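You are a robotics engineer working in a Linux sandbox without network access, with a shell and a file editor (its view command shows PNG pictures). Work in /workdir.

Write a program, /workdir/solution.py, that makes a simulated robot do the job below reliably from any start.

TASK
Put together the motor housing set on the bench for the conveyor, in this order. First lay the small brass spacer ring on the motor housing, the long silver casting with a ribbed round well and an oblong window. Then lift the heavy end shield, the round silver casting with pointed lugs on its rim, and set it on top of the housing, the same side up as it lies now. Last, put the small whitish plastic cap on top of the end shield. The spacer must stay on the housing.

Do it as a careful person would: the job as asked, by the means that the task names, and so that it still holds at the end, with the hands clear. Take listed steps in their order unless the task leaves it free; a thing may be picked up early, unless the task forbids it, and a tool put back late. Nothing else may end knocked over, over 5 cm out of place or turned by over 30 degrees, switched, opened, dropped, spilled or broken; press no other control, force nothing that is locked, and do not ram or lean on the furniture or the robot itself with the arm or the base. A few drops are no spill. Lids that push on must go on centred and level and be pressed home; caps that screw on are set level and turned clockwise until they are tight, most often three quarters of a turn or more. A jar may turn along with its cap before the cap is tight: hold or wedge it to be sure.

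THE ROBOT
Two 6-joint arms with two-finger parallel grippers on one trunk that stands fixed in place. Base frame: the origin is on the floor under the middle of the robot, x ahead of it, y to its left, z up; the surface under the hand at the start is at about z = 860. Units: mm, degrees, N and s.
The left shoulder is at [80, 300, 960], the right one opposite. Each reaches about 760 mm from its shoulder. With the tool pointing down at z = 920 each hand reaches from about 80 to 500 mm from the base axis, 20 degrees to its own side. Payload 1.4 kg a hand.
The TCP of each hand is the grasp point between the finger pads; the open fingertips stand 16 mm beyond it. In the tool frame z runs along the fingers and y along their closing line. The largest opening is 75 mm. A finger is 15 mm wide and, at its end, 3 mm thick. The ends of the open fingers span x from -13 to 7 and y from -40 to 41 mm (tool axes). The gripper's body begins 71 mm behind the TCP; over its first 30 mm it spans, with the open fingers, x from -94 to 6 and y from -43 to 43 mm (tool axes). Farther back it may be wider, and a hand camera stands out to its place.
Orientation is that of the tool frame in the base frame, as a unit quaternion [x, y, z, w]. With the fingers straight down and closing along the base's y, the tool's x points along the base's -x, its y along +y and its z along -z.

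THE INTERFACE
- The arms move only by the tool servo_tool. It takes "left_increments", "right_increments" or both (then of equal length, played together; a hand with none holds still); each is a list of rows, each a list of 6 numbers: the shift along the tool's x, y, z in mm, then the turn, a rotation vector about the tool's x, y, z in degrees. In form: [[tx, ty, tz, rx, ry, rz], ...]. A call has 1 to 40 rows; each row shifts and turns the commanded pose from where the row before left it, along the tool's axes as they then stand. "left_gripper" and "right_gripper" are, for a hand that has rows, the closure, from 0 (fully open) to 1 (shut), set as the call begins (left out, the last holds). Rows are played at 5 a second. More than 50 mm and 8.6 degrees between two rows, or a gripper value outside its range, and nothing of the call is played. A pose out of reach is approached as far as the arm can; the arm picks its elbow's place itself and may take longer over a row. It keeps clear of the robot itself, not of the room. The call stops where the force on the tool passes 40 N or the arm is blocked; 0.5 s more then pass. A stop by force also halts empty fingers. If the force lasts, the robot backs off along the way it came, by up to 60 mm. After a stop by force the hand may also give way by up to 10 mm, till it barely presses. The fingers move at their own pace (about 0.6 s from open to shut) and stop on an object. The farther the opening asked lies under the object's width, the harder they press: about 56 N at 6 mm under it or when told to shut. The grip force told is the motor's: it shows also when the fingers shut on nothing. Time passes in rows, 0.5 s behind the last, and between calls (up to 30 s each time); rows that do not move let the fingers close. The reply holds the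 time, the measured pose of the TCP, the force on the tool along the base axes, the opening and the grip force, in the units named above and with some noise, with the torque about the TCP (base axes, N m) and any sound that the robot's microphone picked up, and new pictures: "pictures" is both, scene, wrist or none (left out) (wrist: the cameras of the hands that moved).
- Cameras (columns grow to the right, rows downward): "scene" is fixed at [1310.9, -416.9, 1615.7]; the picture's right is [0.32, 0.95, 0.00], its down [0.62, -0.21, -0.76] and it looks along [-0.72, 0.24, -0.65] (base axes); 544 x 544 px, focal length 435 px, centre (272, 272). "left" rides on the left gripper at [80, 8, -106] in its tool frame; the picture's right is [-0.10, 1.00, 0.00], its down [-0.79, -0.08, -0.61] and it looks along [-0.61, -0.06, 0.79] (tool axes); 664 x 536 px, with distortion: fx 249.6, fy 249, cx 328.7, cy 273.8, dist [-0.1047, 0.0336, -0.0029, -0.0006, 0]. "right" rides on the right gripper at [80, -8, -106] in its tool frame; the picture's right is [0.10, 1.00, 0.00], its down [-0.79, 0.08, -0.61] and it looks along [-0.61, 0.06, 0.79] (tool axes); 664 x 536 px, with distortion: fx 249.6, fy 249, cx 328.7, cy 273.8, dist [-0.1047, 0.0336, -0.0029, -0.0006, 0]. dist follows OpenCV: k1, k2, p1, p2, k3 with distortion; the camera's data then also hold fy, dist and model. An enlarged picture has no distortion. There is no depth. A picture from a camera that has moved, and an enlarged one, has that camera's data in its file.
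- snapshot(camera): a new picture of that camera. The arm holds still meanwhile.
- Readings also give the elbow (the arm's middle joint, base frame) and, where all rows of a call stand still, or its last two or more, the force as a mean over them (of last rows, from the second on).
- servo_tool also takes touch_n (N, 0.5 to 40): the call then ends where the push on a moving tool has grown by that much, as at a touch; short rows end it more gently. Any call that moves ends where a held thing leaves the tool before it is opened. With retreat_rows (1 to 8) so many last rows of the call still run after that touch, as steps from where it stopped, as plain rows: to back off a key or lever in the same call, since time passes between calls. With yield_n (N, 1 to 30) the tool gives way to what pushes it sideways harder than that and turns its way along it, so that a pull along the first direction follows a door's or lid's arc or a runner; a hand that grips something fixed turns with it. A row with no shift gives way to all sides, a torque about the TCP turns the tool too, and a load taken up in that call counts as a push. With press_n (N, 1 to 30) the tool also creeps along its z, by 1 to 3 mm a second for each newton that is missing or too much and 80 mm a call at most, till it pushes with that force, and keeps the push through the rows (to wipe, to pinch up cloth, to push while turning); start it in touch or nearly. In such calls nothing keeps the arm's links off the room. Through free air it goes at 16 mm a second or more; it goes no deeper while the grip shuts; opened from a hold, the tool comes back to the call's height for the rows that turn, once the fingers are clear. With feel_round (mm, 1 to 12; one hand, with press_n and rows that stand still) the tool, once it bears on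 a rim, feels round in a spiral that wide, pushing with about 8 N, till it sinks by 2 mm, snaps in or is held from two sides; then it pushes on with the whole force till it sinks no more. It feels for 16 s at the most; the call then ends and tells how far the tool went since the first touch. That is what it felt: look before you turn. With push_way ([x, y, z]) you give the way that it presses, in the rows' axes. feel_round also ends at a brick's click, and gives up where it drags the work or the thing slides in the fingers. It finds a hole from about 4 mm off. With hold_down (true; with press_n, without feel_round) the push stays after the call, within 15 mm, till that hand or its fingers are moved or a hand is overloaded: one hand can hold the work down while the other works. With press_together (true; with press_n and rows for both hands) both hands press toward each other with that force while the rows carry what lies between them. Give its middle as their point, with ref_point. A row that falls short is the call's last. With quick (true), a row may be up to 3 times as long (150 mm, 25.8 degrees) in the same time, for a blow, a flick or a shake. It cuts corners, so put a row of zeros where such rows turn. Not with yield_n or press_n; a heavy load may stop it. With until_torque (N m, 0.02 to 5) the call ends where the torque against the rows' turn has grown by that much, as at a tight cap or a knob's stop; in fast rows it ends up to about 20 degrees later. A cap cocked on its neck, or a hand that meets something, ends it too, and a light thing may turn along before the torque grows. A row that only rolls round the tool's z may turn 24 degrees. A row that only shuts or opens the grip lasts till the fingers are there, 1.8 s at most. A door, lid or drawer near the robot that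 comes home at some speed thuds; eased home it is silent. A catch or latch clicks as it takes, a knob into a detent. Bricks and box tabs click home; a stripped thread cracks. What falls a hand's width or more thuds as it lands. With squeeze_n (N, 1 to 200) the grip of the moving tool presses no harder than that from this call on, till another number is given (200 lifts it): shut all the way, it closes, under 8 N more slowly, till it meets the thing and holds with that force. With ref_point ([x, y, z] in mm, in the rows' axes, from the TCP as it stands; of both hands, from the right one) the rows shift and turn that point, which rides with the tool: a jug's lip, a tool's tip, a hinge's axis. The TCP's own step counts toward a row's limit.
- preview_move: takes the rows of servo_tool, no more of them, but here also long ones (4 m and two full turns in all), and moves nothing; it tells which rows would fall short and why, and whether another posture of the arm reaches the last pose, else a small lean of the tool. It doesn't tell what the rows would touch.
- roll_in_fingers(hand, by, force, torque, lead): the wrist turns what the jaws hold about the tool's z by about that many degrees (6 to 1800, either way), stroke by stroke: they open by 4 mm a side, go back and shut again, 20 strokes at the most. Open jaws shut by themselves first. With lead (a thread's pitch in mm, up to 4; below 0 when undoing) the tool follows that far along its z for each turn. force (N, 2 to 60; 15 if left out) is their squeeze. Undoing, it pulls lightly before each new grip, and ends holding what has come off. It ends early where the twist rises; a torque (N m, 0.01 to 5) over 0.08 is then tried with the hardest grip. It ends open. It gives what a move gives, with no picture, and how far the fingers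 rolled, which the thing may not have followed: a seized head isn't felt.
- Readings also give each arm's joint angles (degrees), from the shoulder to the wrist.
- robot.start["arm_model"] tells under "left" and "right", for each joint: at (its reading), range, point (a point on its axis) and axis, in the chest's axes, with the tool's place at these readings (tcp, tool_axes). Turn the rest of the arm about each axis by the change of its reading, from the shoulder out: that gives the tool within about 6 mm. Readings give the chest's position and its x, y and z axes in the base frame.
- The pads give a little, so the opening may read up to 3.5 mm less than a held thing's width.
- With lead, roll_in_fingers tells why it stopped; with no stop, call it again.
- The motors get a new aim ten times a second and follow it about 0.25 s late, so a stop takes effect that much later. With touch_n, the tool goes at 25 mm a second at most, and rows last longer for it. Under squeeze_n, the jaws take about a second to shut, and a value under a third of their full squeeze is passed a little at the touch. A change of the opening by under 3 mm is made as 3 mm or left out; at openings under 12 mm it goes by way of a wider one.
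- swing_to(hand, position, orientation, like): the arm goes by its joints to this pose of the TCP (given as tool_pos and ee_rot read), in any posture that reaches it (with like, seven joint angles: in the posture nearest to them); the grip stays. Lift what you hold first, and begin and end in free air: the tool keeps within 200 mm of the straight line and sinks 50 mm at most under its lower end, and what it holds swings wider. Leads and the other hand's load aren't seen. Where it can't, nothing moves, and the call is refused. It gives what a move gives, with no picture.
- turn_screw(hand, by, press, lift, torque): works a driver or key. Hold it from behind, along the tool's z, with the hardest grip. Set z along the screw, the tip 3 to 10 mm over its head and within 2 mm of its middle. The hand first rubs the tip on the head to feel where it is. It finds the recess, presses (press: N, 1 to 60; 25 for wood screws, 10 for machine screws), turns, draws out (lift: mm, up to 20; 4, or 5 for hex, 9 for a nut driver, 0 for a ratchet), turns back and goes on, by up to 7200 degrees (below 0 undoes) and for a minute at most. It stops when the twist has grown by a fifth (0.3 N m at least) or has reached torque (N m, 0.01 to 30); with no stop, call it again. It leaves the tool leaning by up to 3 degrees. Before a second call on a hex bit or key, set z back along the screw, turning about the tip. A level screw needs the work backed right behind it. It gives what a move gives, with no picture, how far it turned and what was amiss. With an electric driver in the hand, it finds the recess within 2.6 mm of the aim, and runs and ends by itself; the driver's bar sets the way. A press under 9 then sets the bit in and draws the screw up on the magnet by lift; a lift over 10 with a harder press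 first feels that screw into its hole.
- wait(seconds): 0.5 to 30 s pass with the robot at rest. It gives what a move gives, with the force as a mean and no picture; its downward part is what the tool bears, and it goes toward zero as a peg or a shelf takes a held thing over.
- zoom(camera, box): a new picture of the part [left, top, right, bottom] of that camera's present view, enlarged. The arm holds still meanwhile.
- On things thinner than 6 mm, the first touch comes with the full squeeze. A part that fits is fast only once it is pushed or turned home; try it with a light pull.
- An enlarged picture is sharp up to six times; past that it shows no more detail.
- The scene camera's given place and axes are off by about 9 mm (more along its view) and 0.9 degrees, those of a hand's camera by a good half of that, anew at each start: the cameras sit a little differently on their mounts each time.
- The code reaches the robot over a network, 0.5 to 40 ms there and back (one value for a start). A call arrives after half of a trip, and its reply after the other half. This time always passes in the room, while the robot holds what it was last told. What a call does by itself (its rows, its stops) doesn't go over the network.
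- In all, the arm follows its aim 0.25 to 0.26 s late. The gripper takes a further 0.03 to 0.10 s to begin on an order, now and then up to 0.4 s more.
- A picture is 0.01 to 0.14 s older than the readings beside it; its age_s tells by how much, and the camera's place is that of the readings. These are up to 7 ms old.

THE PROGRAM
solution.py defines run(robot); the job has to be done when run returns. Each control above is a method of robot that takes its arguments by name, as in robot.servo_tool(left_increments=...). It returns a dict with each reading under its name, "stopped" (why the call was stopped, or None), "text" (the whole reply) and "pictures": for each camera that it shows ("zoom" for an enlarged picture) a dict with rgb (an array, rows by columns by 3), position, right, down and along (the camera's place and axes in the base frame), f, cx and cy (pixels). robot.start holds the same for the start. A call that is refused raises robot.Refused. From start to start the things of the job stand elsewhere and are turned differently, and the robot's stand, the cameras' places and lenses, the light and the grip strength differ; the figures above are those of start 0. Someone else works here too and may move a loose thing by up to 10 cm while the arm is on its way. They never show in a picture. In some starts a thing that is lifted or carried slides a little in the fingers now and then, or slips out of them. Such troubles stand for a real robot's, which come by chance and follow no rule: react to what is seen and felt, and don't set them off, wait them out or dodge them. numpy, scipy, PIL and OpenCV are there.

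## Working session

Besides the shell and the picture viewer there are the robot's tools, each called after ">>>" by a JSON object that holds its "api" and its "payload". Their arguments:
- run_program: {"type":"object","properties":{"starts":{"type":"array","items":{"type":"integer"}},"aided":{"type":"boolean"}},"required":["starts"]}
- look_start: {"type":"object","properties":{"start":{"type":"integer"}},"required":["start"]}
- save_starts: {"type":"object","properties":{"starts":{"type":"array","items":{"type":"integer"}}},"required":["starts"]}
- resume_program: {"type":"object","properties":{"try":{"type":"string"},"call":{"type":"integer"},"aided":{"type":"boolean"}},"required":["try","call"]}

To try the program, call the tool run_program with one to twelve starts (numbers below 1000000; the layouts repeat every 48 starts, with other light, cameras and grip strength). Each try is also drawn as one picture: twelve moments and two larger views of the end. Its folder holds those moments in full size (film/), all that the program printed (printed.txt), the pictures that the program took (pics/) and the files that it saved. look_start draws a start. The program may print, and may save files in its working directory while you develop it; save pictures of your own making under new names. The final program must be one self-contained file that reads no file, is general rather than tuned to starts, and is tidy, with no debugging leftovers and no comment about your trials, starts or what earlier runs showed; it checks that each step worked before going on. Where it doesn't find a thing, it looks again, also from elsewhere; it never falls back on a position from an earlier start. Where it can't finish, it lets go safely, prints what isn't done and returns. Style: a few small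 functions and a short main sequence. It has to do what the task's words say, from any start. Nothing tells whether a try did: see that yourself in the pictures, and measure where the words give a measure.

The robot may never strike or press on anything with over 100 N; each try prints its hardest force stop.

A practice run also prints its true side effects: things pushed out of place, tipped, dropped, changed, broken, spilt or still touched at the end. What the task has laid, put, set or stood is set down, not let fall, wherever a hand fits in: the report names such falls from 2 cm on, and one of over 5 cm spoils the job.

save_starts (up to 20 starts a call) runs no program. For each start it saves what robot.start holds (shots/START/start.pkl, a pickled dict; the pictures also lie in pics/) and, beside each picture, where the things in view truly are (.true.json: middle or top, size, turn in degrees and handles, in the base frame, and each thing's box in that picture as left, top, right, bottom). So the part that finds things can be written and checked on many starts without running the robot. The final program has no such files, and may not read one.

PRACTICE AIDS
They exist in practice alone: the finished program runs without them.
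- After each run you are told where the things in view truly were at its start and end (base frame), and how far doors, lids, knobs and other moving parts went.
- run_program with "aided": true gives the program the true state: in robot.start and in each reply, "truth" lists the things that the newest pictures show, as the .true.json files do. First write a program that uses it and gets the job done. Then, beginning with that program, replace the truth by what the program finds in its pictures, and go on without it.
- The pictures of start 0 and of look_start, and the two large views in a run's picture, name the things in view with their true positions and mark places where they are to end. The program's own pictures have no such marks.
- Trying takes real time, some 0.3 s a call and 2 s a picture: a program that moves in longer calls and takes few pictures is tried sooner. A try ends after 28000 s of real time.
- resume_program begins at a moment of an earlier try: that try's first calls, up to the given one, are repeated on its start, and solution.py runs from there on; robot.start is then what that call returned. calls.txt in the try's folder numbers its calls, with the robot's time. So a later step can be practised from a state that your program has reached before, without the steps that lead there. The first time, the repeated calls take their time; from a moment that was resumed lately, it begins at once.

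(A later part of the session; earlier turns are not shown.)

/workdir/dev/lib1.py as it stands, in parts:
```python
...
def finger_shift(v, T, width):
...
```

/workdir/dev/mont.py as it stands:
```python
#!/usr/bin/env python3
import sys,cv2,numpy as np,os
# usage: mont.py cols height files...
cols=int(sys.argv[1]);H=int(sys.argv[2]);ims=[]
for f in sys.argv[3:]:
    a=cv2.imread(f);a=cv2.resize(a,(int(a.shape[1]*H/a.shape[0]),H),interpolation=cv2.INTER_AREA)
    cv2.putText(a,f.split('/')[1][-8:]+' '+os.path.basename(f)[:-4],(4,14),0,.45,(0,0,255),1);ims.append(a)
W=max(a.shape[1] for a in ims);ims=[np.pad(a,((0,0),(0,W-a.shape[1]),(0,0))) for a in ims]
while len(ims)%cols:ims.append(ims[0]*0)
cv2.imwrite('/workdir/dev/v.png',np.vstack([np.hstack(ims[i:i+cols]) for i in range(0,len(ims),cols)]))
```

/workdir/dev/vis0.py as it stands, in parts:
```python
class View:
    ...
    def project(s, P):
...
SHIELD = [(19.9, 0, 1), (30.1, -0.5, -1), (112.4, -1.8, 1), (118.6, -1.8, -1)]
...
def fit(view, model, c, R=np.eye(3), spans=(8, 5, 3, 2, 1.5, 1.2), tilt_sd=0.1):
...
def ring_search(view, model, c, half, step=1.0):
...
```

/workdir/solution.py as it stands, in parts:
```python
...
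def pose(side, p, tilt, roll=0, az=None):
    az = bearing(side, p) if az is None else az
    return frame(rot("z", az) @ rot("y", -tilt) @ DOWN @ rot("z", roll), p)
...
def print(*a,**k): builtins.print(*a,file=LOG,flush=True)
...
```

```bash
cd /workdir; cat > dev/core.py <<'EOF'
import cv2
import numpy as np
from scipy.spatial.transform import Rotation

BENCH = 860.0
UP = np.array([0.0, 0.0, 1.0])
SHOULDER = {"left": np.array([60.0, 300.0, 960.0]), "right": np.array([60.0, -300.0, 960.0])}
OUTSET, UPPER, FORE, BEND, WRIST, PALM = 20.0, 264.0, 252.3, 13.76, 73.8, np.array([44.0, 0.0, 166.6])
LOW, HIGH = np.array([-148, -88, 14, -88, -88, -118]), np.array([148, 118, 175, 88, 88, 118])
GIVE = np.array([0.716, 0.716, 0.716, 5.73, 5.73, 5.73])
STICK = np.array([0.2, 0.62, 0.4, 0.35, 0.3, 0.25])
STICK_PER_N = np.array([0.005, 0.028, 0.01, 0.005, 0.005, 0.0])
DOWN = np.diag([-1.0, 1.0, -1.0])
TIP = np.array([7.0, 0.0, 16.0])
FINGER = np.array([(6, 7.95, -15), (6, 2.85, 13.2), (6, 2.05, 14), (6, 0.15, 14), (-4.8, 0.15, 14), (-27, 0.5, -6)])

class Trouble(Exception):
    pass

def rot(axis, degrees):
    return Rotation.from_euler(axis, degrees, degrees=True).as_matrix()
def frame(R=np.eye(3), p=(0, 0, 0)):
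    T = np.eye(4)
    T[:3, :3], T[:3, 3] = R, p
    return T
def moved(T, shift):
    return frame(T[:3, :3], T[:3, 3] + shift)
def carried(T, points):
    return points @ T[:3, :3].T + T[:3, 3]
def heading(v):
    return np.degrees(np.arctan2(v[1], v[0]))
def unit(degrees):
    a = np.radians(degrees)
    return np.stack([np.cos(a), np.sin(a), 0 * a], -1)
def wrap(degrees):
    return (degrees + 180) % 360 - 180
def flat(v):
    return v * [1, 1, 0]
norm = np.linalg.norm
def between(A, B, mm, degrees=6):
    turn, shift = Rotation.from_matrix(B[:3, :3] @ A[:3, :3].T).as_rotvec(), B[:3, 3] - A[:3, 3]
    n = int(max(norm(shift) / mm, np.degrees(norm(turn)) / degrees)) + 1
    return [frame(Rotation.from_rotvec(turn * k).as_matrix() @ A[:3, :3], A[:3, 3] + shift * k) for k in np.arange(1, n + 1) / n]
def forward(side, q):
    azimuth, shoulder, elbow, pitch, yaw, roll = q
    links = np.radians([shoulder, shoulder + elbow - BEND, shoulder + elbow + pitch])
    wrist = np.array([np.sin(links), 0 * links, np.cos(links)]) @ [UPPER, FORE, WRIST] + [OUTSET, 0, 0]
    R = rot("y", shoulder + elbow + pitch - 180) @ rot("x", yaw) @ DOWN @ rot("z", roll)
    return frame(rot("z", azimuth), SHOULDER[side]) @ frame(R, wrist + R @ PALM)
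def joints(side, T):
    p = T[:3, 3] - T[:3, :3] @ PALM - SHOULDER[side]
    R = rot("z", -heading(p)) @ T[:3, :3]
    yaw, slope = np.degrees(np.arcsin(R[1, 2])), np.arctan2(R[0, 2], R[2, 2]) % (2 * np.pi)
    x, z = np.hypot(p[0], p[1]) - OUTSET - WRIST * np.sin(slope), p[2] - WRIST * np.cos(slope)
    bend = np.arccos(np.clip((x * x + z * z - UPPER ** 2 - FORE ** 2) / (2 * UPPER * FORE), -1, 1))
    shoulder = np.degrees(np.arctan2(x, z) - np.arctan2(FORE * np.sin(bend), UPPER + FORE * np.cos(bend)))
    elbow, slope = np.degrees(bend) + BEND, np.degrees(slope)
    rest = (rot("y", slope - 180) @ rot("x", yaw) @ DOWN).T @ R
    return np.array([heading(p), shoulder, elbow, slope - shoulder - elbow, yaw, heading(rest[:, 0])])
def reachable(side, poses, spare=(5, 5, 18, 8, 8, 8)):
    return all(np.all((q > LOW + spare) & (q < HIGH - spare)) for q in (joints(side, T) for T in poses))
def levers(side, q):
    spot = lambda angles: carried(forward(side, angles), np.array([14, 0, 8]))
    return np.array([spot(q + 0.01 * e) - spot(q) for e in np.eye(6)]) / np.radians(0.01) / 1000
def tool_at(tip, azimuth, tilt):
    R = rot("z", azimuth) @ rot("y", -tilt) @ DOWN
    return frame(R, tip - R @ TIP)

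class Hand:
    def __init__(self, robot, side):
        self.robot, self.side = robot, side
        self.read(robot.start)
        self.command = self.pose
        self.sag, self.way, self.force, self.mount = np.zeros(6), np.zeros(6), np.zeros(3), None
    def read(self, reply):
        self.reply = reply #DBG
        self.pose = frame(Rotation.from_quat(reply[self.side + "_ee_rot"]).as_matrix(), reply[self.side + "_tool_pos"])
        self.width = reply[self.side + "_grip_width"]
    def play(self, commands, **options):
        rows = []
        for command in commands:
            for T in between(self.command, command, 48, 8.4):
                step, self.command = np.linalg.inv(self.command) @ T, T
                rows.append([*step[:3, 3].tolist(), *Rotation.from_matrix(step[:3, :3]).as_rotvec(degrees=True).tolist()])
        for i in range(0, len(rows), 40):
            reply = self.robot.servo_tool(**{self.side + "_increments": rows[i:i + 40]}, **options)
            self.read(reply)
            if reply["stopped"] or any("reach" in key for key in reply):
                self.command, self.force = self.pose, np.zeros(3)
                return False
        return True
    def follow(self, path, force=(0, 0, 0), learn=0.0):
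        q, commands = joints(self.side, self.pose), []
        for T, push in zip(path, np.linspace(self.force, force, len(path) + 1)[1:]):
            last, q, self.force = q, joints(self.side, T), push
            self.way = np.clip(self.way + (q - last) / 0.15, -1, 1)
            lead = self.sag + self.way * (STICK + STICK_PER_N * norm(push)) + GIVE * (levers(self.side, q) @ push)
            commands.append(forward(self.side, q + lead))
        done = self.play(commands)
        if done:
            self.sag = np.clip(self.sag + learn * (q - joints(self.side, self.pose)), -3, 3)
        dbg_move(self, path[-1]) #DBG
        return done
    def go(self, goal, mm=20, learn=0.0):
        return self.follow(between(self.pose, goal, mm), learn=learn)
    def fly(self, goal):
        a, b = joints(self.side, self.pose), joints(self.side, goal)
        n = int(np.abs(b - a).max() / 4) + 1
        return self.follow([forward(self.side, q) for q in np.linspace(a, b, n + 1)[1:]], learn=0.6)
    def settle(self, goal):
        for _ in range(3):
            if norm(self.pose[:3, 3] - goal[:3, 3]) > 1.5:
                self.go(goal, 8, learn=0.5)
    def grip(self, width, squeeze=200):
        self.play([self.command] * 8, squeeze_n=squeeze, **{self.side + "_gripper": 1 - width / 75})
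        dbg_move(self, self.pose, 'grip') #DBG
    def look(self, box=None):
        self.read(self.robot.wait(seconds=0.5))
        v = View(self.robot.zoom(camera=self.side, box=box)["pictures"]["zoom"] if box else self.robot.snapshot(camera=self.side)["pictures"][self.side])
        if self.mount is not None: v.o -= self.pose[:3, :3] @ self.mount
        return v
EOF
cat > dev/dbg.py <<'EOF'
import builtins, pickle
LOG=open('log.txt','w')
def log(*a,**k): builtins.print(*a,file=LOG,flush=True)
np.set_printoptions(suppress=True,precision=1,linewidth=220)
Rot=Rotation
def dbg_move(s,E,tag=''):
    r=s.reply
    log(f"t={r['time']} {s.side[0]} {tag} goal {E[:3,3]} err {s.pose[:3,3]-E[:3,3]} rot {Rotation.from_matrix(s.pose[:3,:3]@E[:3,:3].T).as_rotvec(degrees=True)} ff {s.force} lag {norm(s.pose[:3,3]-s.command[:3,3]):.0f} F {r[s.side+'_contact_force']} w {s.width} g {r[s.side+'_grip_force']}", r["stopped"] or "", *[k+': '+str(v) for k,v in r.items() if 'reach' in k or 'sound' in k or 'hear' in k])
def thing(r, name):
    for t in r.get("truth",[]):
        if name in t["name"].split()[-1]: return t
def tru(robot, *names):
    r = robot.snapshot(camera='scene')
    log('   TRUTH', [(n, t['centre'], t['yaw'], t['tilt']) for n in names for t in [thing(r, n)] if t]); return r
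def scene_zoom(robot, P, half):
    v=View(robot.start["pictures"]["scene"]); u, w = v.project(P); h = max(45, half * v.f[0] / norm(np.array(P) - v.o))
    u, w = np.clip([u, w], h, 544 - h)
    return View(robot.zoom(camera="scene", box=[int(u - h), int(w - h), int(u - h) + int(2 * h), int(w - h) + int(2 * h)])["pictures"]["zoom"])
EOF
sed -n '/^def finger_shift/,/return T\[:3, :3\].T @ c/p' dev/lib1.py > dev/fs.py
cat > dev/w1.py <<'EOF'
GAPS=[0,56,112,182,238,293]
BOSS=np.array([(-217,78),(-223,-97),(-146,84),(-157,-103),(-61,121),(-44,-128)],float)
OUT=np.vstack([146*unit(np.arange(0,360,4.))[:,:2]]+[b+10*unit(np.arange(0,360,60.))[:,:2] for b in BOSS]+[np.linspace(BOSS[i],BOSS[j],8) for i,j in((0,1),(0,2),(1,3),(2,4),(3,5))])
def tilted(h,e,th): return frame(rot('z',e)@rot('y',-th),h)@frame(p=[148,0,48])
def pinch(sg,t): return tool_at(np.array([sg*122.,0,-15]),-90,t)
def haul(A,path,lifts,vert,tol=3):
    drag=flat(A.force); extra=0
    for k in range(len(path)+6):
        G=path[min(k,len(path)-1)];lift=lifts[min(k,len(path)-1)]
        ok=A.follow(between(A.pose,G,10)[-2:],drag+(lift+extra)*UP)
        e=G[:3,3]-A.pose[:3,3]
        if not ok or A.width<20: return False
        if k>=len(path)-1 and norm(e[:2])<tol: break
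        drag=drag+.1*flat(e); drag*=min(1,14/max(norm(drag),1e-6))
        extra=np.clip(extra+vert*e[2],-3,3)
    return True
def take(A,S,P):
    for h in (70,35):
        G=moved(S@P,S[:3,2]*h)
        A.fly(G) if h==70 else A.go(G,10,learn=.5)
        A.settle(G)
        if A.mount is None: A.mount,q=finger_shift(A.look([210,170,450,364]),A.pose,A.width);log('mount',A.mount,q)
        v=A.look();c,R=S[:3,3],S[:3,:3]
        if h==70: c,_=ring_search(v,SHIELD,c,45)
        c,R,q,info=fit(v,SHIELD,c,R);log('fit',c,c-S[:3,3],R[:,2]*57,round(q,2),info);S=frame(R,c)
    A.go(moved(S@P,S[:3,2]*30),8);A.go(S@P,6);A.grip(0);A.way[:]=0
def release(A,n):
    A.follow([A.pose]*5);A.grip(75);A.go(moved(A.pose,n*50),8)
def run(robot):
    A=Hand(robot,'right');L=Hand(robot,'left');s=robot.start
    H=thing(s,'housing');w=flat(np.array(H['centre'])+43*unit(H['yaw']))+UP*860;O=OUT@rot('z',H['yaw'])[:2,:2].T+w[:2]
    for X in (A,L): X.go(moved(X.pose,UP*120),30,learn=.5)
    L.fly(tool_at(np.array([300,300,1200.]),0,45))
    t=thing(tru(robot,'shield','housing'),'shield');c=flat(np.array(t['centre']))+UP*860+rot('z',t['yaw'])@[3,-3,0];e0=heading(w-c);best=None
    for g in GAPS:
        g=e0+wrap(g+t['yaw']-e0)
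        if abs(g-e0)>62:continue
        h=c-148*unit(g);e=heading(w-h)
        ab=(O-h[:2])@rot('z',e)[:2,:2];ab=ab[abs(ab[:,1])<150];a,b=ab[ab[:,0].argmin()]
        h3=h+unit(e)*(a-78/np.tan(np.radians(19.5)))
        P1=[tilted(h,g,0),tilted(h,g,22),tilted(h,e,22),tilted(h3,e,22)]
        t1=next((t for t in range(25,66,3) if reachable('right',[P@pinch(1,t) for P in P1])),99)
        cost=t1+abs(g-e)*.2
        if best is None or cost<best[0]:best=(cost,t1,g,e,h,h3,a,b)
    log(best);_,t1,g,e,h,h3,a,b=best
    S=tilted(h,g,0);take(A,S,pinch(1,t1));scene_zoom(robot,A.pose[:3,3],100)
    K=np.linalg.inv(S)@A.pose
    A.follow([A.pose]*8,UP*10.5)
    haul(A,[tilted(h,g,x)@K for x in np.linspace(3,23,6)],[10.5]*6,.1,10);tru(robot,'shield','housing')
    n=int(abs(g-e)/5)+1
    haul(A,[tilted(h,x,23)@K for x in np.linspace(g,e,n+1)[1:]],[A.force[2]]*n,.1,10);tru(robot,'shield','housing')
    n=int(norm(h3-h)/20)+1
    haul(A,[tilted(x,e,23)@K for x in np.linspace(h,h3,n+1)[1:]],[A.force[2]]*n,.1);tru(robot,'shield','housing')
    A.follow([tilted(h3,e,x)@K for x in np.linspace(23,19,5)],A.force[2]*UP);A.follow([A.pose]*8);tru(robot,'shield','housing')
    S=tilted(h3,e,19.5);release(A,S[:3,2]);tru(robot,'shield','housing')
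    v=scene_zoom(robot,S[:3,3],250)
    edge=h3+unit(e)*78/np.tan(np.radians(19.5))+UP*78
    P2=[frame(p=edge)@frame(rot('z',e)@rot('y',x)@rot('z',-e))@frame(p=-edge)@S for x in np.linspace(0,19.5,6)]
    d=(w-P2[-1][:3,3])@unit(e);n=int(d/15)+1;P3=[moved(P2[-1],unit(e)*x) for x in np.linspace(0,d,n+1)[1:]]
    while P3:
        t2=next((t for t in range(25,53,3) if reachable('right',[P@pinch(-1,t) for P in P2+P3])),None)
        if t2:break
        P3.pop()
    log('t2',t2,len(P3),n)
    A.go(moved(A.pose,UP*30));take(A,S,pinch(-1,t2));scene_zoom(robot,A.pose[:3,3],100)
    K=np.linalg.inv(S)@A.pose
    share=lambda P:19.6*max(0,(edge-P[:3,3])@unit(e))/max(1,(edge-(P@K)[:3,3])@unit(e))
    A.follow([A.pose]*8,UP*share(S))
    haul(A,[P@K for P in P2[1:]],[share(P) for P in P2[1:]],.1,10);tru(robot,'shield','housing')
    for i in range(0,len(P3),4):
        ok=haul(A,[P@K for P in P3[i:i+4]],[share(P) for P in P3[i:i+4]],0,4 if i+4>=len(P3) else 50);tru(robot,'shield','housing')
    release(A,UP);tru(robot,'shield','housing');log('well',w);scene_zoom(robot,w+UP*80,250)
EOF
cat dev/core.py dev/dbg.py dev/vis0.py dev/fs.py dev/w1.py > solution.py; python3 -c "import ast;ast.parse(open('solution.py').read())"
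```

```text
(no output)
```

>>> {"api": "run_program", "payload": {"starts": [13,21], "aided": true}}

```text
start 13: the program crashed; ended at 15 s after 15 calls; force stops 0; side effects: none; picture: runs/023_start13/film.png
truly, at the start (base frame, mm): twelve millimetre brass spacer middle [538.0, 296.0, 866.0], turned 79.0 degrees; motor housing middle [519.0, 80.0, 899.0], turned 0.0 degrees; end shield middle [513.0, -350.0, 884.0], turned -144.0 degrees; blanking cap middle [616.0, 294.0, 870.0], turned -120.0 degrees; kitchen scale middle [740.0, 650.0, 869.0], turned -90.0 degrees
truly, at the end (base frame, mm): twelve millimetre brass spacer middle [538.0, 296.0, 866.0], turned 79.0 degrees; motor housing middle [519.0, 80.0, 899.0], turned 0.0 degrees; end shield middle [513.0, -350.0, 884.0], turned -144.0 degrees; blanking cap middle [616.0, 294.0, 870.0], turned -120.0 degrees; gauge plunger middle [850.0, -420.0, 1006.0], slid to -0.0 (shut 0.0, open 35.0)
truly, parts that move: gauge plunger slides from 0 (shut) to 35 (open) mm: -0 at the start, -0 to -0 on the way, -0 at the end
solution.py:172: RuntimeWarning: invalid value encountered in divide
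  n = np.stack([t[:, 1], -t[:, 0]], 1); n /= np.linalg.norm(n, axis=1, keepdims=True)
  r = _umath_linalg.det(a, signature=signature)
Traceback (most recent call last):
  File "solution.py", line 271, in run
    S=tilted(h,g,0);take(A,S,pinch(1,t1));scene_zoom(robot,A.pose[:3,3],100)
                    ~~~~^^^^^^^^^^^^^^^^^
  File "solution.py", line 251, in take
    A.go(moved(S@P,S[:3,2]*30),8);A.go(S@P,6);A.grip(0);A.way[:]=0
    ~~~~^^^^^^^^^^^^^^^^^^^^^^^^^
  File "solution.py", line 105, in go
    return self.follow(between(self.pose, goal, mm), learn=learn)
                       ~~~~~~~^^^^^^^^^^^^^^^^^^^^^
  File "solution.py", line 41, in between
    turn, shift = Rotation.from_matrix(B[:3, :3] @ A[:3, :3].T).as_rotvec(), B[:3, 3] - A[:3, 3]
                  ~~~~~~~~~~~~~~~~~~~~^^^^^^^^^^^^^^^^^^^^^^^^^
  File "scipy/spatial/transform/_rotation.pyx", line 1159, in scipy.spatial.transform._rotation.Rotation.from_matrix
numpy.linalg.LinAlgError: SVD did not converge

start 21: the program crashed; ended at 21 s after 18 calls; force stops 0; side effects: none; picture: runs/023_start21/film.png
truly, at the start (base frame, mm): twelve millimetre brass spacer middle [561.0, 162.0, 866.0], turned -6.0 degrees; motor housing middle [557.0, -29.0, 899.0], turned 0.0 degrees; end shield middle [621.0, -436.0, 884.0], turned 71.0 degrees; blanking cap middle [635.0, 257.0, 870.0], turned -98.0 degrees; kitchen scale tare button middle [654.0, 545.0, 879.0], slid to -0.0 (shut 0.0, open 2.0); ball bearing middle [828.0, 319.0, 872.0], turned -90.0 degrees; ball bearing middle [828.0, 224.0, 872.0], turned -70.0 degrees
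truly, at the end (base frame, mm): twelve millimetre brass spacer middle [561.0, 162.0, 866.0], turned -6.0 degrees; motor housing middle [557.0, -29.0, 899.0], turned 0.0 degrees; end shield middle [621.0, -436.0, 884.0], turned 71.0 degrees; blanking cap middle [635.0, 257.0, 870.0], turned -98.0 degrees; gauge plunger middle [850.0, -470.0, 1006.0], slid to -0.0 (shut 0.0, open 35.0); steel pinion middle [690.0, -700.0, 871.0], turned -90.0 degrees; emergency stop middle [1095.0, -300.0, 965.0], slid to 0.0 (shut 0.0, open 8.0); press button middle [1095.0, -205.0, 942.0], slid to -0.0 (shut 0.0, open 4.0)
truly, parts that move: kitchen scale tare button slides from 0 (shut) to 2 (open) mm: -0 at the start, -0 to -0 on the way, -0 at the end; gauge plunger slides from 0 (shut) to 35 (open) mm: -0 at the start, -0 to -0 on the way, -0 at the end; emergency stop slides from 0 (shut) to 8 (open) mm: 0 at the start, 0 to 0 on the way, 0 at the end; press button slides from 0 (shut) to 4 (open) mm: -0 at the start, -0 to -0 on the way, -0 at the end
solution.py:172: RuntimeWarning: invalid value encountered in divide
  n = np.stack([t[:, 1], -t[:, 0]], 1); n /= np.linalg.norm(n, axis=1, keepdims=True)
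  r = _umath_linalg.det(a, signature=signature)
Traceback (most recent call last):
  File "solution.py", line 271, in run
    S=tilted(h,g,0);take(A,S,pinch(1,t1));scene_zoom(robot,A.pose[:3,3],100)
                    ~~~~^^^^^^^^^^^^^^^^^
  File "solution.py", line 251, in take
    A.go(moved(S@P,S[:3,2]*30),8);A.go(S@P,6);A.grip(0);A.way[:]=0
    ~~~~^^^^^^^^^^^^^^^^^^^^^^^^^
  File "solution.py", line 105, in go
    return self.follow(between(self.pose, goal, mm), learn=learn)
                       ~~~~~~~^^^^^^^^^^^^^^^^^^^^^
  File "solution.py", line 41, in between
    turn, shift = Rotation.from_matrix(B[:3, :3] @ A[:3, :3].T).as_rotvec(), B[:3, 3] - A[:3, 3]
                  ~~~~~~~~~~~~~~~~~~~~^^^^^^^^^^^^^^^^^^^^^^^^^
  File "scipy/spatial/transform/_rotation.pyx", line 1159, in scipy.spatial.transform._rotation.Rotation.from_matrix
numpy.linalg.LinAlgError: SVD did not converge
```

```bash
cd /workdir; cat runs/023_start13/log.txt runs/023_start21/log.txt; ls runs/023_start*/pics; python3 dev/mont.py 2 480 runs/023_start13/pics/*right.png runs/023_start21/pics/*right.png
```

```text
t=1.5 r  goal [ 299.9 -245.2 1004.4] err [ 0.2 -0.9 -0.1] rot [ 0.  -0.  -0.1] ff [0. 0. 0.] lag 1 F [-3.4, -0.3, -1.6] w 75.1 g 0.0 
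t=3.1 l  goal [ 332.1  530.4 1007.1] err [-0.9 -1.5 -1.2] rot [-0.  -0.1  0.1] ff [0. 0. 0.] lag 2 F [-6.1, -4.9, -2.7] w 75.1 g 0.0 
t=5.9 l  goal [ 293.6  300.  1216.3] err [-2.2  0.8  2.9] rot [-0.3 -0.2  0. ] ff [0. 0. 0.] lag 2 F [0.3, 2.0, 4.0] w 75.1 g 0.1 
   TRUTH [('shield', [513.0, -350.0, 884.0], -144.0, 0), ('housing', [519.0, 80.0, 899.0], 0.0, 0)]
(np.float64(26.649797374907656), 25, np.float64(94.0), np.float64(85.75101312546172), array([ 519.1, -497. ,  860. ]), array([ 534.9, -285.2,  860. ]), np.float64(432.6341500813916), np.float64(4.461203350598726))
t=7.8 r  goal [ 499.9 -227.7  980.5] err [ 1.4  1.4 -0.8] rot [0.1 0.  0. ] ff [0. 0. 0.] lag 4 F [3.1, 0.3, 1.8] w 75.1 g 0.0 
t=8.7 r  goal [ 499.9 -227.7  980.5] err [ 0.   0.1 -2.6] rot [0.  0.2 0. ] ff [0. 0. 0.] lag 7 F [0.3, 0.7, -0.2] w 75.1 g 0.0 
t=9.4 r  goal [ 499.9 -227.7  980.5] err [-1.4 -0.1 -0.1] rot [-0.1  0.4 -0. ] ff [0. 0. 0.] lag 9 F [-2.9, 0.3, -3.1] w 75.1 g 0.0 
mount [ 8.7 -4.9 -3.5] 0.76296157
fit [ 515.9 -345.1  910.3] [7.1 4.3 2.3] [-1.4 -0.4 57. ] 0.82 [(np.float64(0.99), 0.01), (np.float64(0.72), -0.3), (np.float64(0.85), -0.2), (np.float64(0.68), -0.14)]
t=12.9 r  goal [ 506.  -223.6  948.4] err [-0.2  0.2  2. ] rot [-0.1 -0.3  0.2] ff [0. 0. 0.] lag 5 F [1.5, -1.2, 1.2] w 75.1 g 0.1 
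t=13.6 r  goal [ 506.  -223.6  948.4] err [-0.2  0.4 -0.2] rot [-0.   0.  -0.2] ff [0. 0. 0.] lag 3 F [-3.5, -2.0, -0.4] w 75.1 g 0.2 
fit [nan nan nan] [nan nan nan] [nan nan nan] 0.0 [(np.float64(0.0), 0), (np.float64(0.0), 0), (np.float64(0.0), 0), (np.float64(0.0), 0)]
t=1.6 r  goal [ 399.5 -300.7 1005.5] err [-1.6  0.3  0.4] rot [ 0.  -0.1 -0. ] ff [0. 0. 0.] lag 3 F [-8.4, -0.2, -3.9] w 74.9 g 0.1 
t=3.2 l  goal [ 397.6  299.6 1006.6] err [-1.1 -0.3  0.3] rot [-0.  -0.2 -0.1] ff [0. 0. 0.] lag 3 F [-7.1, 0.4, -2.9] w 74.9 g 0.0 
t=5.9 l  goal [ 293.6  300.  1216.3] err [-1.1 -0.4  2.7] rot [-0.3 -0.8  0. ] ff [0. 0. 0.] lag 3 F [0.9, 1.4, 2.8] w 74.9 g 0.0 
   TRUTH [('shield', [621.0, -436.0, 884.0], 71.0, 0), ('housing', [557.0, -29.0, 899.0], 0.0, 0)]
(np.float64(43.308975674726774), 40, np.float64(70.99999999999999), np.float64(87.54487837363385), array([ 576.6, -574.1,  860. ]), array([ 584.3, -394.9,  860. ]), np.float64(399.5823000677033), np.float64(-1.1597199521343766))
t=9.5 r  goal [ 656.4 -317.2  978. ] err [ -3.5  -0.4 -24.8] rot [0.  3.2 0.2] ff [0. 0. 0.] lag 22 F [-3.0, 0.7, -2.1] w 74.9 g 0.0 
t=10.8 r  goal [ 659.9 -317.2  979.8] err [-0.2 -0.5 12.4] rot [-0.2 -2.5 -0.3] ff [0. 0. 0.] lag 9 F [-2.2, -0.8, -2.0] w 74.9 g 0.1 
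t=11.7 r  goal [ 659.9 -317.2  979.8] err [-16.7   0.5 -35.8] rot [0.3 5.9 0.1] ff [0. 0. 0.] lag 18 F [-17.4, 0.0, -8.3] w 74.9 g 0.0 
t=13.2 r  goal [ 659.9 -317.2  979.8] err [-5.8 -0.2  0.7] rot [ 0.1 -0.1  0.1] ff [0. 0. 0.] lag 12 F [-8.8, -0.8, -1.3] w 74.9 g 0.1 
mount [ 2.  -2.  -3.1] 0.7572497
fit [ 645.3 -447.7  915.4] [ 20.5 -13.5   7.4] [-2.8  0.7 56.9] 0.52 [(np.float64(0.84), -0.05), (np.float64(0.28), -0.37), (np.float64(0.46), -0.37), (np.float64(0.46), -0.2)]
t=16.8 r  goal [ 678.5 -330.3  952.3] err [ -3.8  -0.6 -18.5] rot [-0.2  2.7 -0.2] ff [0. 0. 0.] lag 8 F [-10.6, 0.3, -1.6] w 74.9 g 0.0 
t=17.9 r  goal [ 678.5 -330.3  952.3] err [ -3.1  -0.6 -14. ] rot [0.1 2.3 0.2] ff [0. 0. 0.] lag 9 F [9.1, -0.1, 1.0] w 74.9 g 0.0 
t=18.9 r  goal [ 678.5 -330.3  952.3] err [-2.4  0.2 -6.5] rot [-0.   1.2  0.1] ff [0. 0. 0.] lag 9 F [6.6, 0.2, 0.5] w 74.9 g 0.1 
t=19.6 r  goal [ 678.5 -330.3  952.3] err [-2.  -0.4 -7.6] rot [ 0.   1.  -0.1] ff [0. 0. 0.] lag 14 F [12.2, 0.8, 2.3] w 74.9 g 0.0 
fit [nan nan nan] [nan nan nan] [nan nan nan] 0.0 [(np.float64(0.0), 0), (np.float64(0.0), 0), (np.float64(0.0), 0), (np.float64(0.0), 0)]
runs/023_start13/pics:
000_left.json
000_left.png
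000_right.json
000_right.png
000_scene.json
000_scene.png
005_scene.json
005_scene.png
010_zoom.json
010_zoom.png
013_right.json
013_right.png
017_right.json
017_right.png

runs/023_start21/pics:
000_left.json
000_left.png
000_right.json
000_right.png
000_scene.json
000_scene.png
005_scene.json
005_scene.png
012_zoom.json
012_zoom.png
014_right.json
014_right.png
021_right.json
021_right.png
```

View /workdir/dev/v.png

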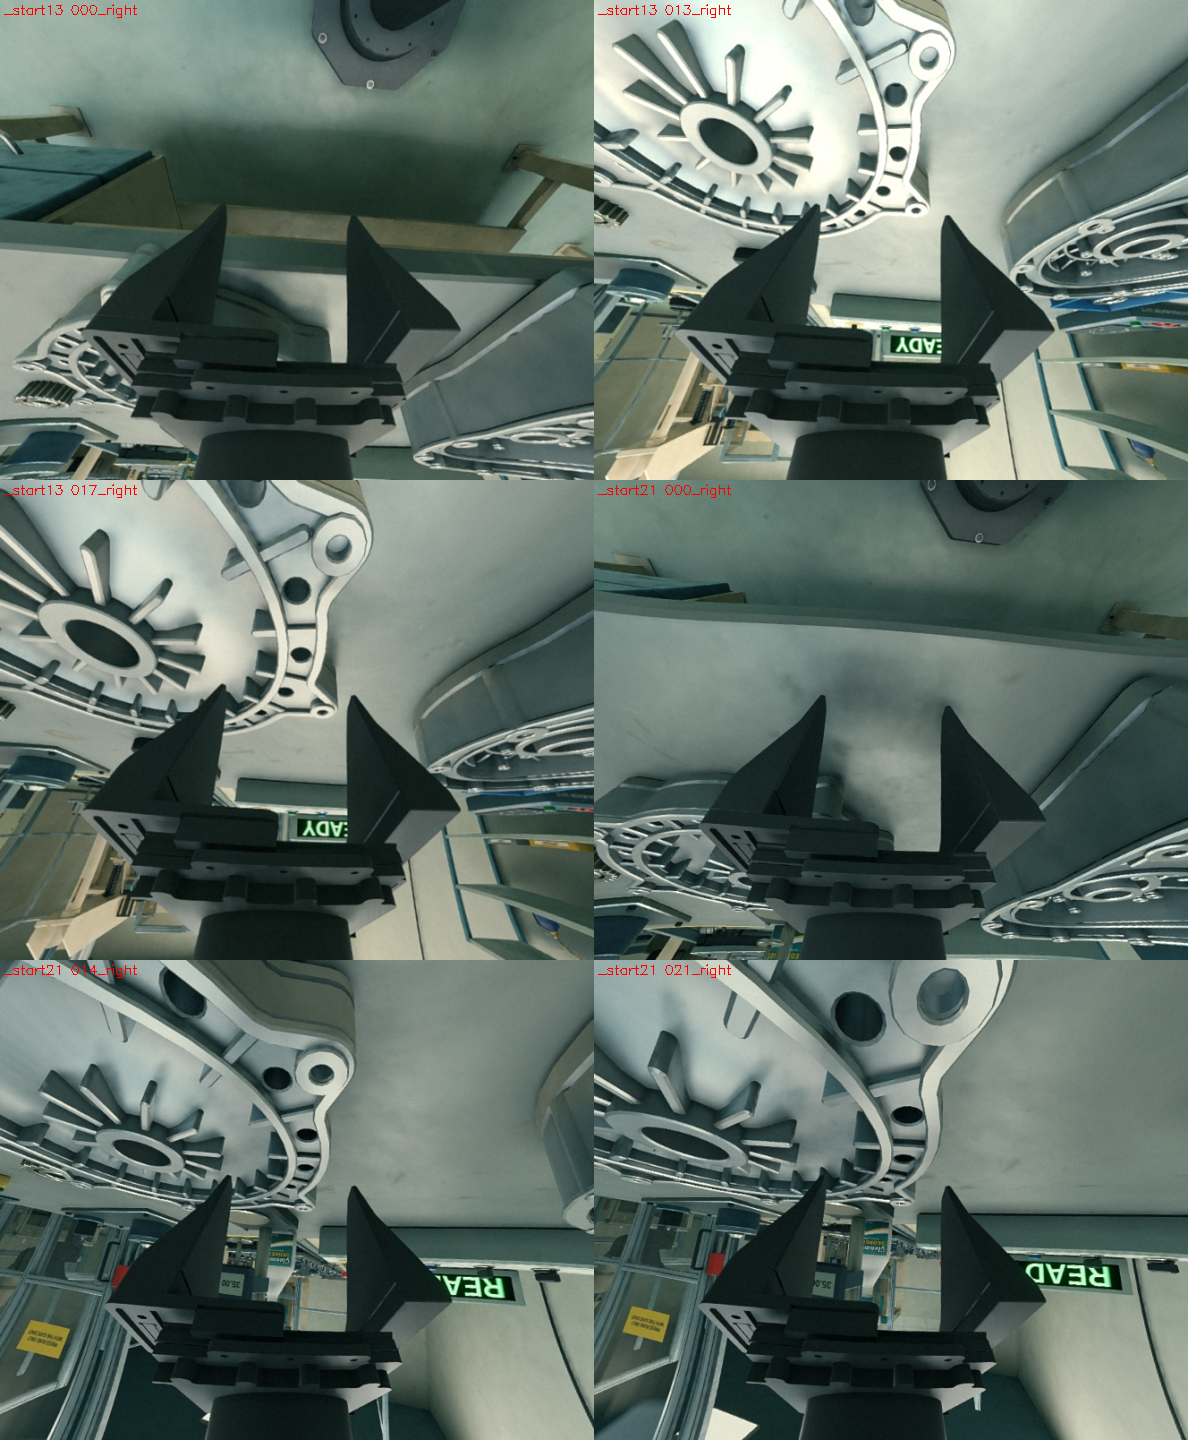

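```bash
cd /workdir; python3 - <<'EOF'
s=open('dev/core.py').read()
i=s.index('    def look(self')
s=s[:i]+'''    def picture(self, box=None):
        self.read(self.robot.wait(seconds=0.5))
        view = shoot(self.robot, self.side, box)
        if self.mount is not None:
            view.place -= self.pose[:3, :3] @ self.mount
        return view
'''
open('dev/core.py','w').write(s)
EOF
cat > dev/vis.py <<'EOF'
class View:
    def __init__(self, picture):
        left, _, right = np.linalg.svd(np.array([picture["right"], picture["down"], picture["along"]], float))
        self.axes, self.place = left @ right, np.array(picture["position"], float)
        self.focal = np.array([picture["f"], picture.get("fy", picture["f"])])
        self.centre, self.dist = np.array([picture["cx"], picture["cy"]]) - 0.5, picture.get("dist")
        self.rgb = picture["rgb"].astype(np.float32)
        self.grey = np.log(cv2.GaussianBlur(self.rgb.mean(2), (0, 0), 0.8) + 10)
    def project(self, points):
        x, y, z = np.moveaxis((points - self.place) @ self.axes.T, -1, 0)
        z = np.maximum(z, np.hypot(x, y) / 2.5 + 1)
        x, y = x / z, y / z
        if self.dist is not None:
            k1, k2, p1, p2, k3 = self.dist
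            r2 = x * x + y * y
            k = 1 + r2 * (k1 + r2 * (k2 + r2 * k3))
            x, y = x * k + 2 * p1 * x * y + p2 * (r2 + 2 * x * x), y * k + p1 * (r2 + 2 * y * y) + 2 * p2 * x * y
        return np.stack([x, y], -1) * self.focal + self.centre
    def sample(self, points, image=None):
        pixels = self.project(points).astype(np.float32)
        return cv2.remap(self.grey if image is None else image, pixels, None, cv2.INTER_LINEAR, borderValue=(np.nan,) * 3)
def shoot(robot, camera, box=None):
    if box is None:
        return View(robot.snapshot(camera=camera)["pictures"][camera])
    return View(robot.zoom(camera=camera, box=[int(v) for v in box])["pictures"]["zoom"])
EOF
sed -i 's/v.f\[0\]/v.focal[0]/; s/v\.o)/v.place)/' dev/dbg.py
cat > dev/d1.py <<'EOF'
def hover(side,P,h,t0,roll=0):
    az=heading(P-SHOULDER[side])
    for t in range(t0,58,3):
        G=tool_at(P+UP*h-unit(az)*h*.5,az,t)
        if reachable(side,[G]):return G,t
    return None,0
def run(robot):
    A=Hand(robot,'right');L=Hand(robot,'left');D={}
    def keep(name,r,X=None):
        p=r['pictures'];k=list(p)[0];D[name]=dict(p[k],pose=X and X.pose,width=X and X.width)
    def shot(name,X,box=None):
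        X.read(robot.wait(seconds=.5));keep(name,robot.zoom(camera=X.side,box=box) if box else robot.snapshot(camera=X.side),X)
    for X in (A,L):
        X.go(moved(X.pose,UP*130),30,learn=.5);X.fly(tool_at(SHOULDER[X.side]+[240,0,240],0,45))
        shot('mount_'+X.side,X,[210,170,450,364])
    r=robot.snapshot(camera='scene');keep('scene',r);T={n:thing(r,n) for n in('spacer','cap','housing','shield')};D['truth']=r['truth']
    H=T['housing'];P={n:np.array(t['centre']) for n,t in T.items()};P['housing']=flat(P['housing']+43*unit(H['yaw']))+UP*920;P['shield'][2]=908
    v=View(D['scene'])
    for n,half in (('spacer',100),('cap',100),('housing',270),('shield',220)):
        u,w=v.project(P[n]);h=max(45,half*v.focal[0]/norm(P[n]-v.place));u,w=np.clip([u,w],h,544-h)
        keep('z_'+n,robot.zoom(camera='scene',box=[int(u-h),int(w-h),int(u-h)+int(2*h),int(w-h)+int(2*h)]))
    for X,n,hs in ((L,'spacer',(110,45)),(L,'cap',(110,45)),(L,'housing',(110,60)),(A,'housing',(110,60)),(A,'shield',(110,))):
        for h in hs:
            G,t=hover(X.side,P[n],h,33)
            if G is None or (n=='housing' and t>50):continue
            X.fly(G) if h>100 else X.go(G)
            shot(f'{X.side}_{n}_{h}',X)
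            if n in('spacer','cap'):
                u,w=View(D[f'{X.side}_{n}_{h}']).project(P[n]);u=int(np.clip(u,100,564));w=int(np.clip(w,81,455));shot(f'{X.side}_{n}_{h}z',X,[u-100,w-81,u+100,w+81])
        X.go(moved(X.pose,UP*80-unit(heading(P[n]-SHOULDER[X.side]))*60));X.fly(tool_at(SHOULDER[X.side]+[240,0,240],0,45))
    pickle.dump(D,open('data.pkl','wb'))
EOF
cat dev/core.py dev/vis.py dev/dbg.py dev/d1.py > solution.py; python3 -c "import ast;ast.parse(open('solution.py').read())"
```

```text
(no output)
```

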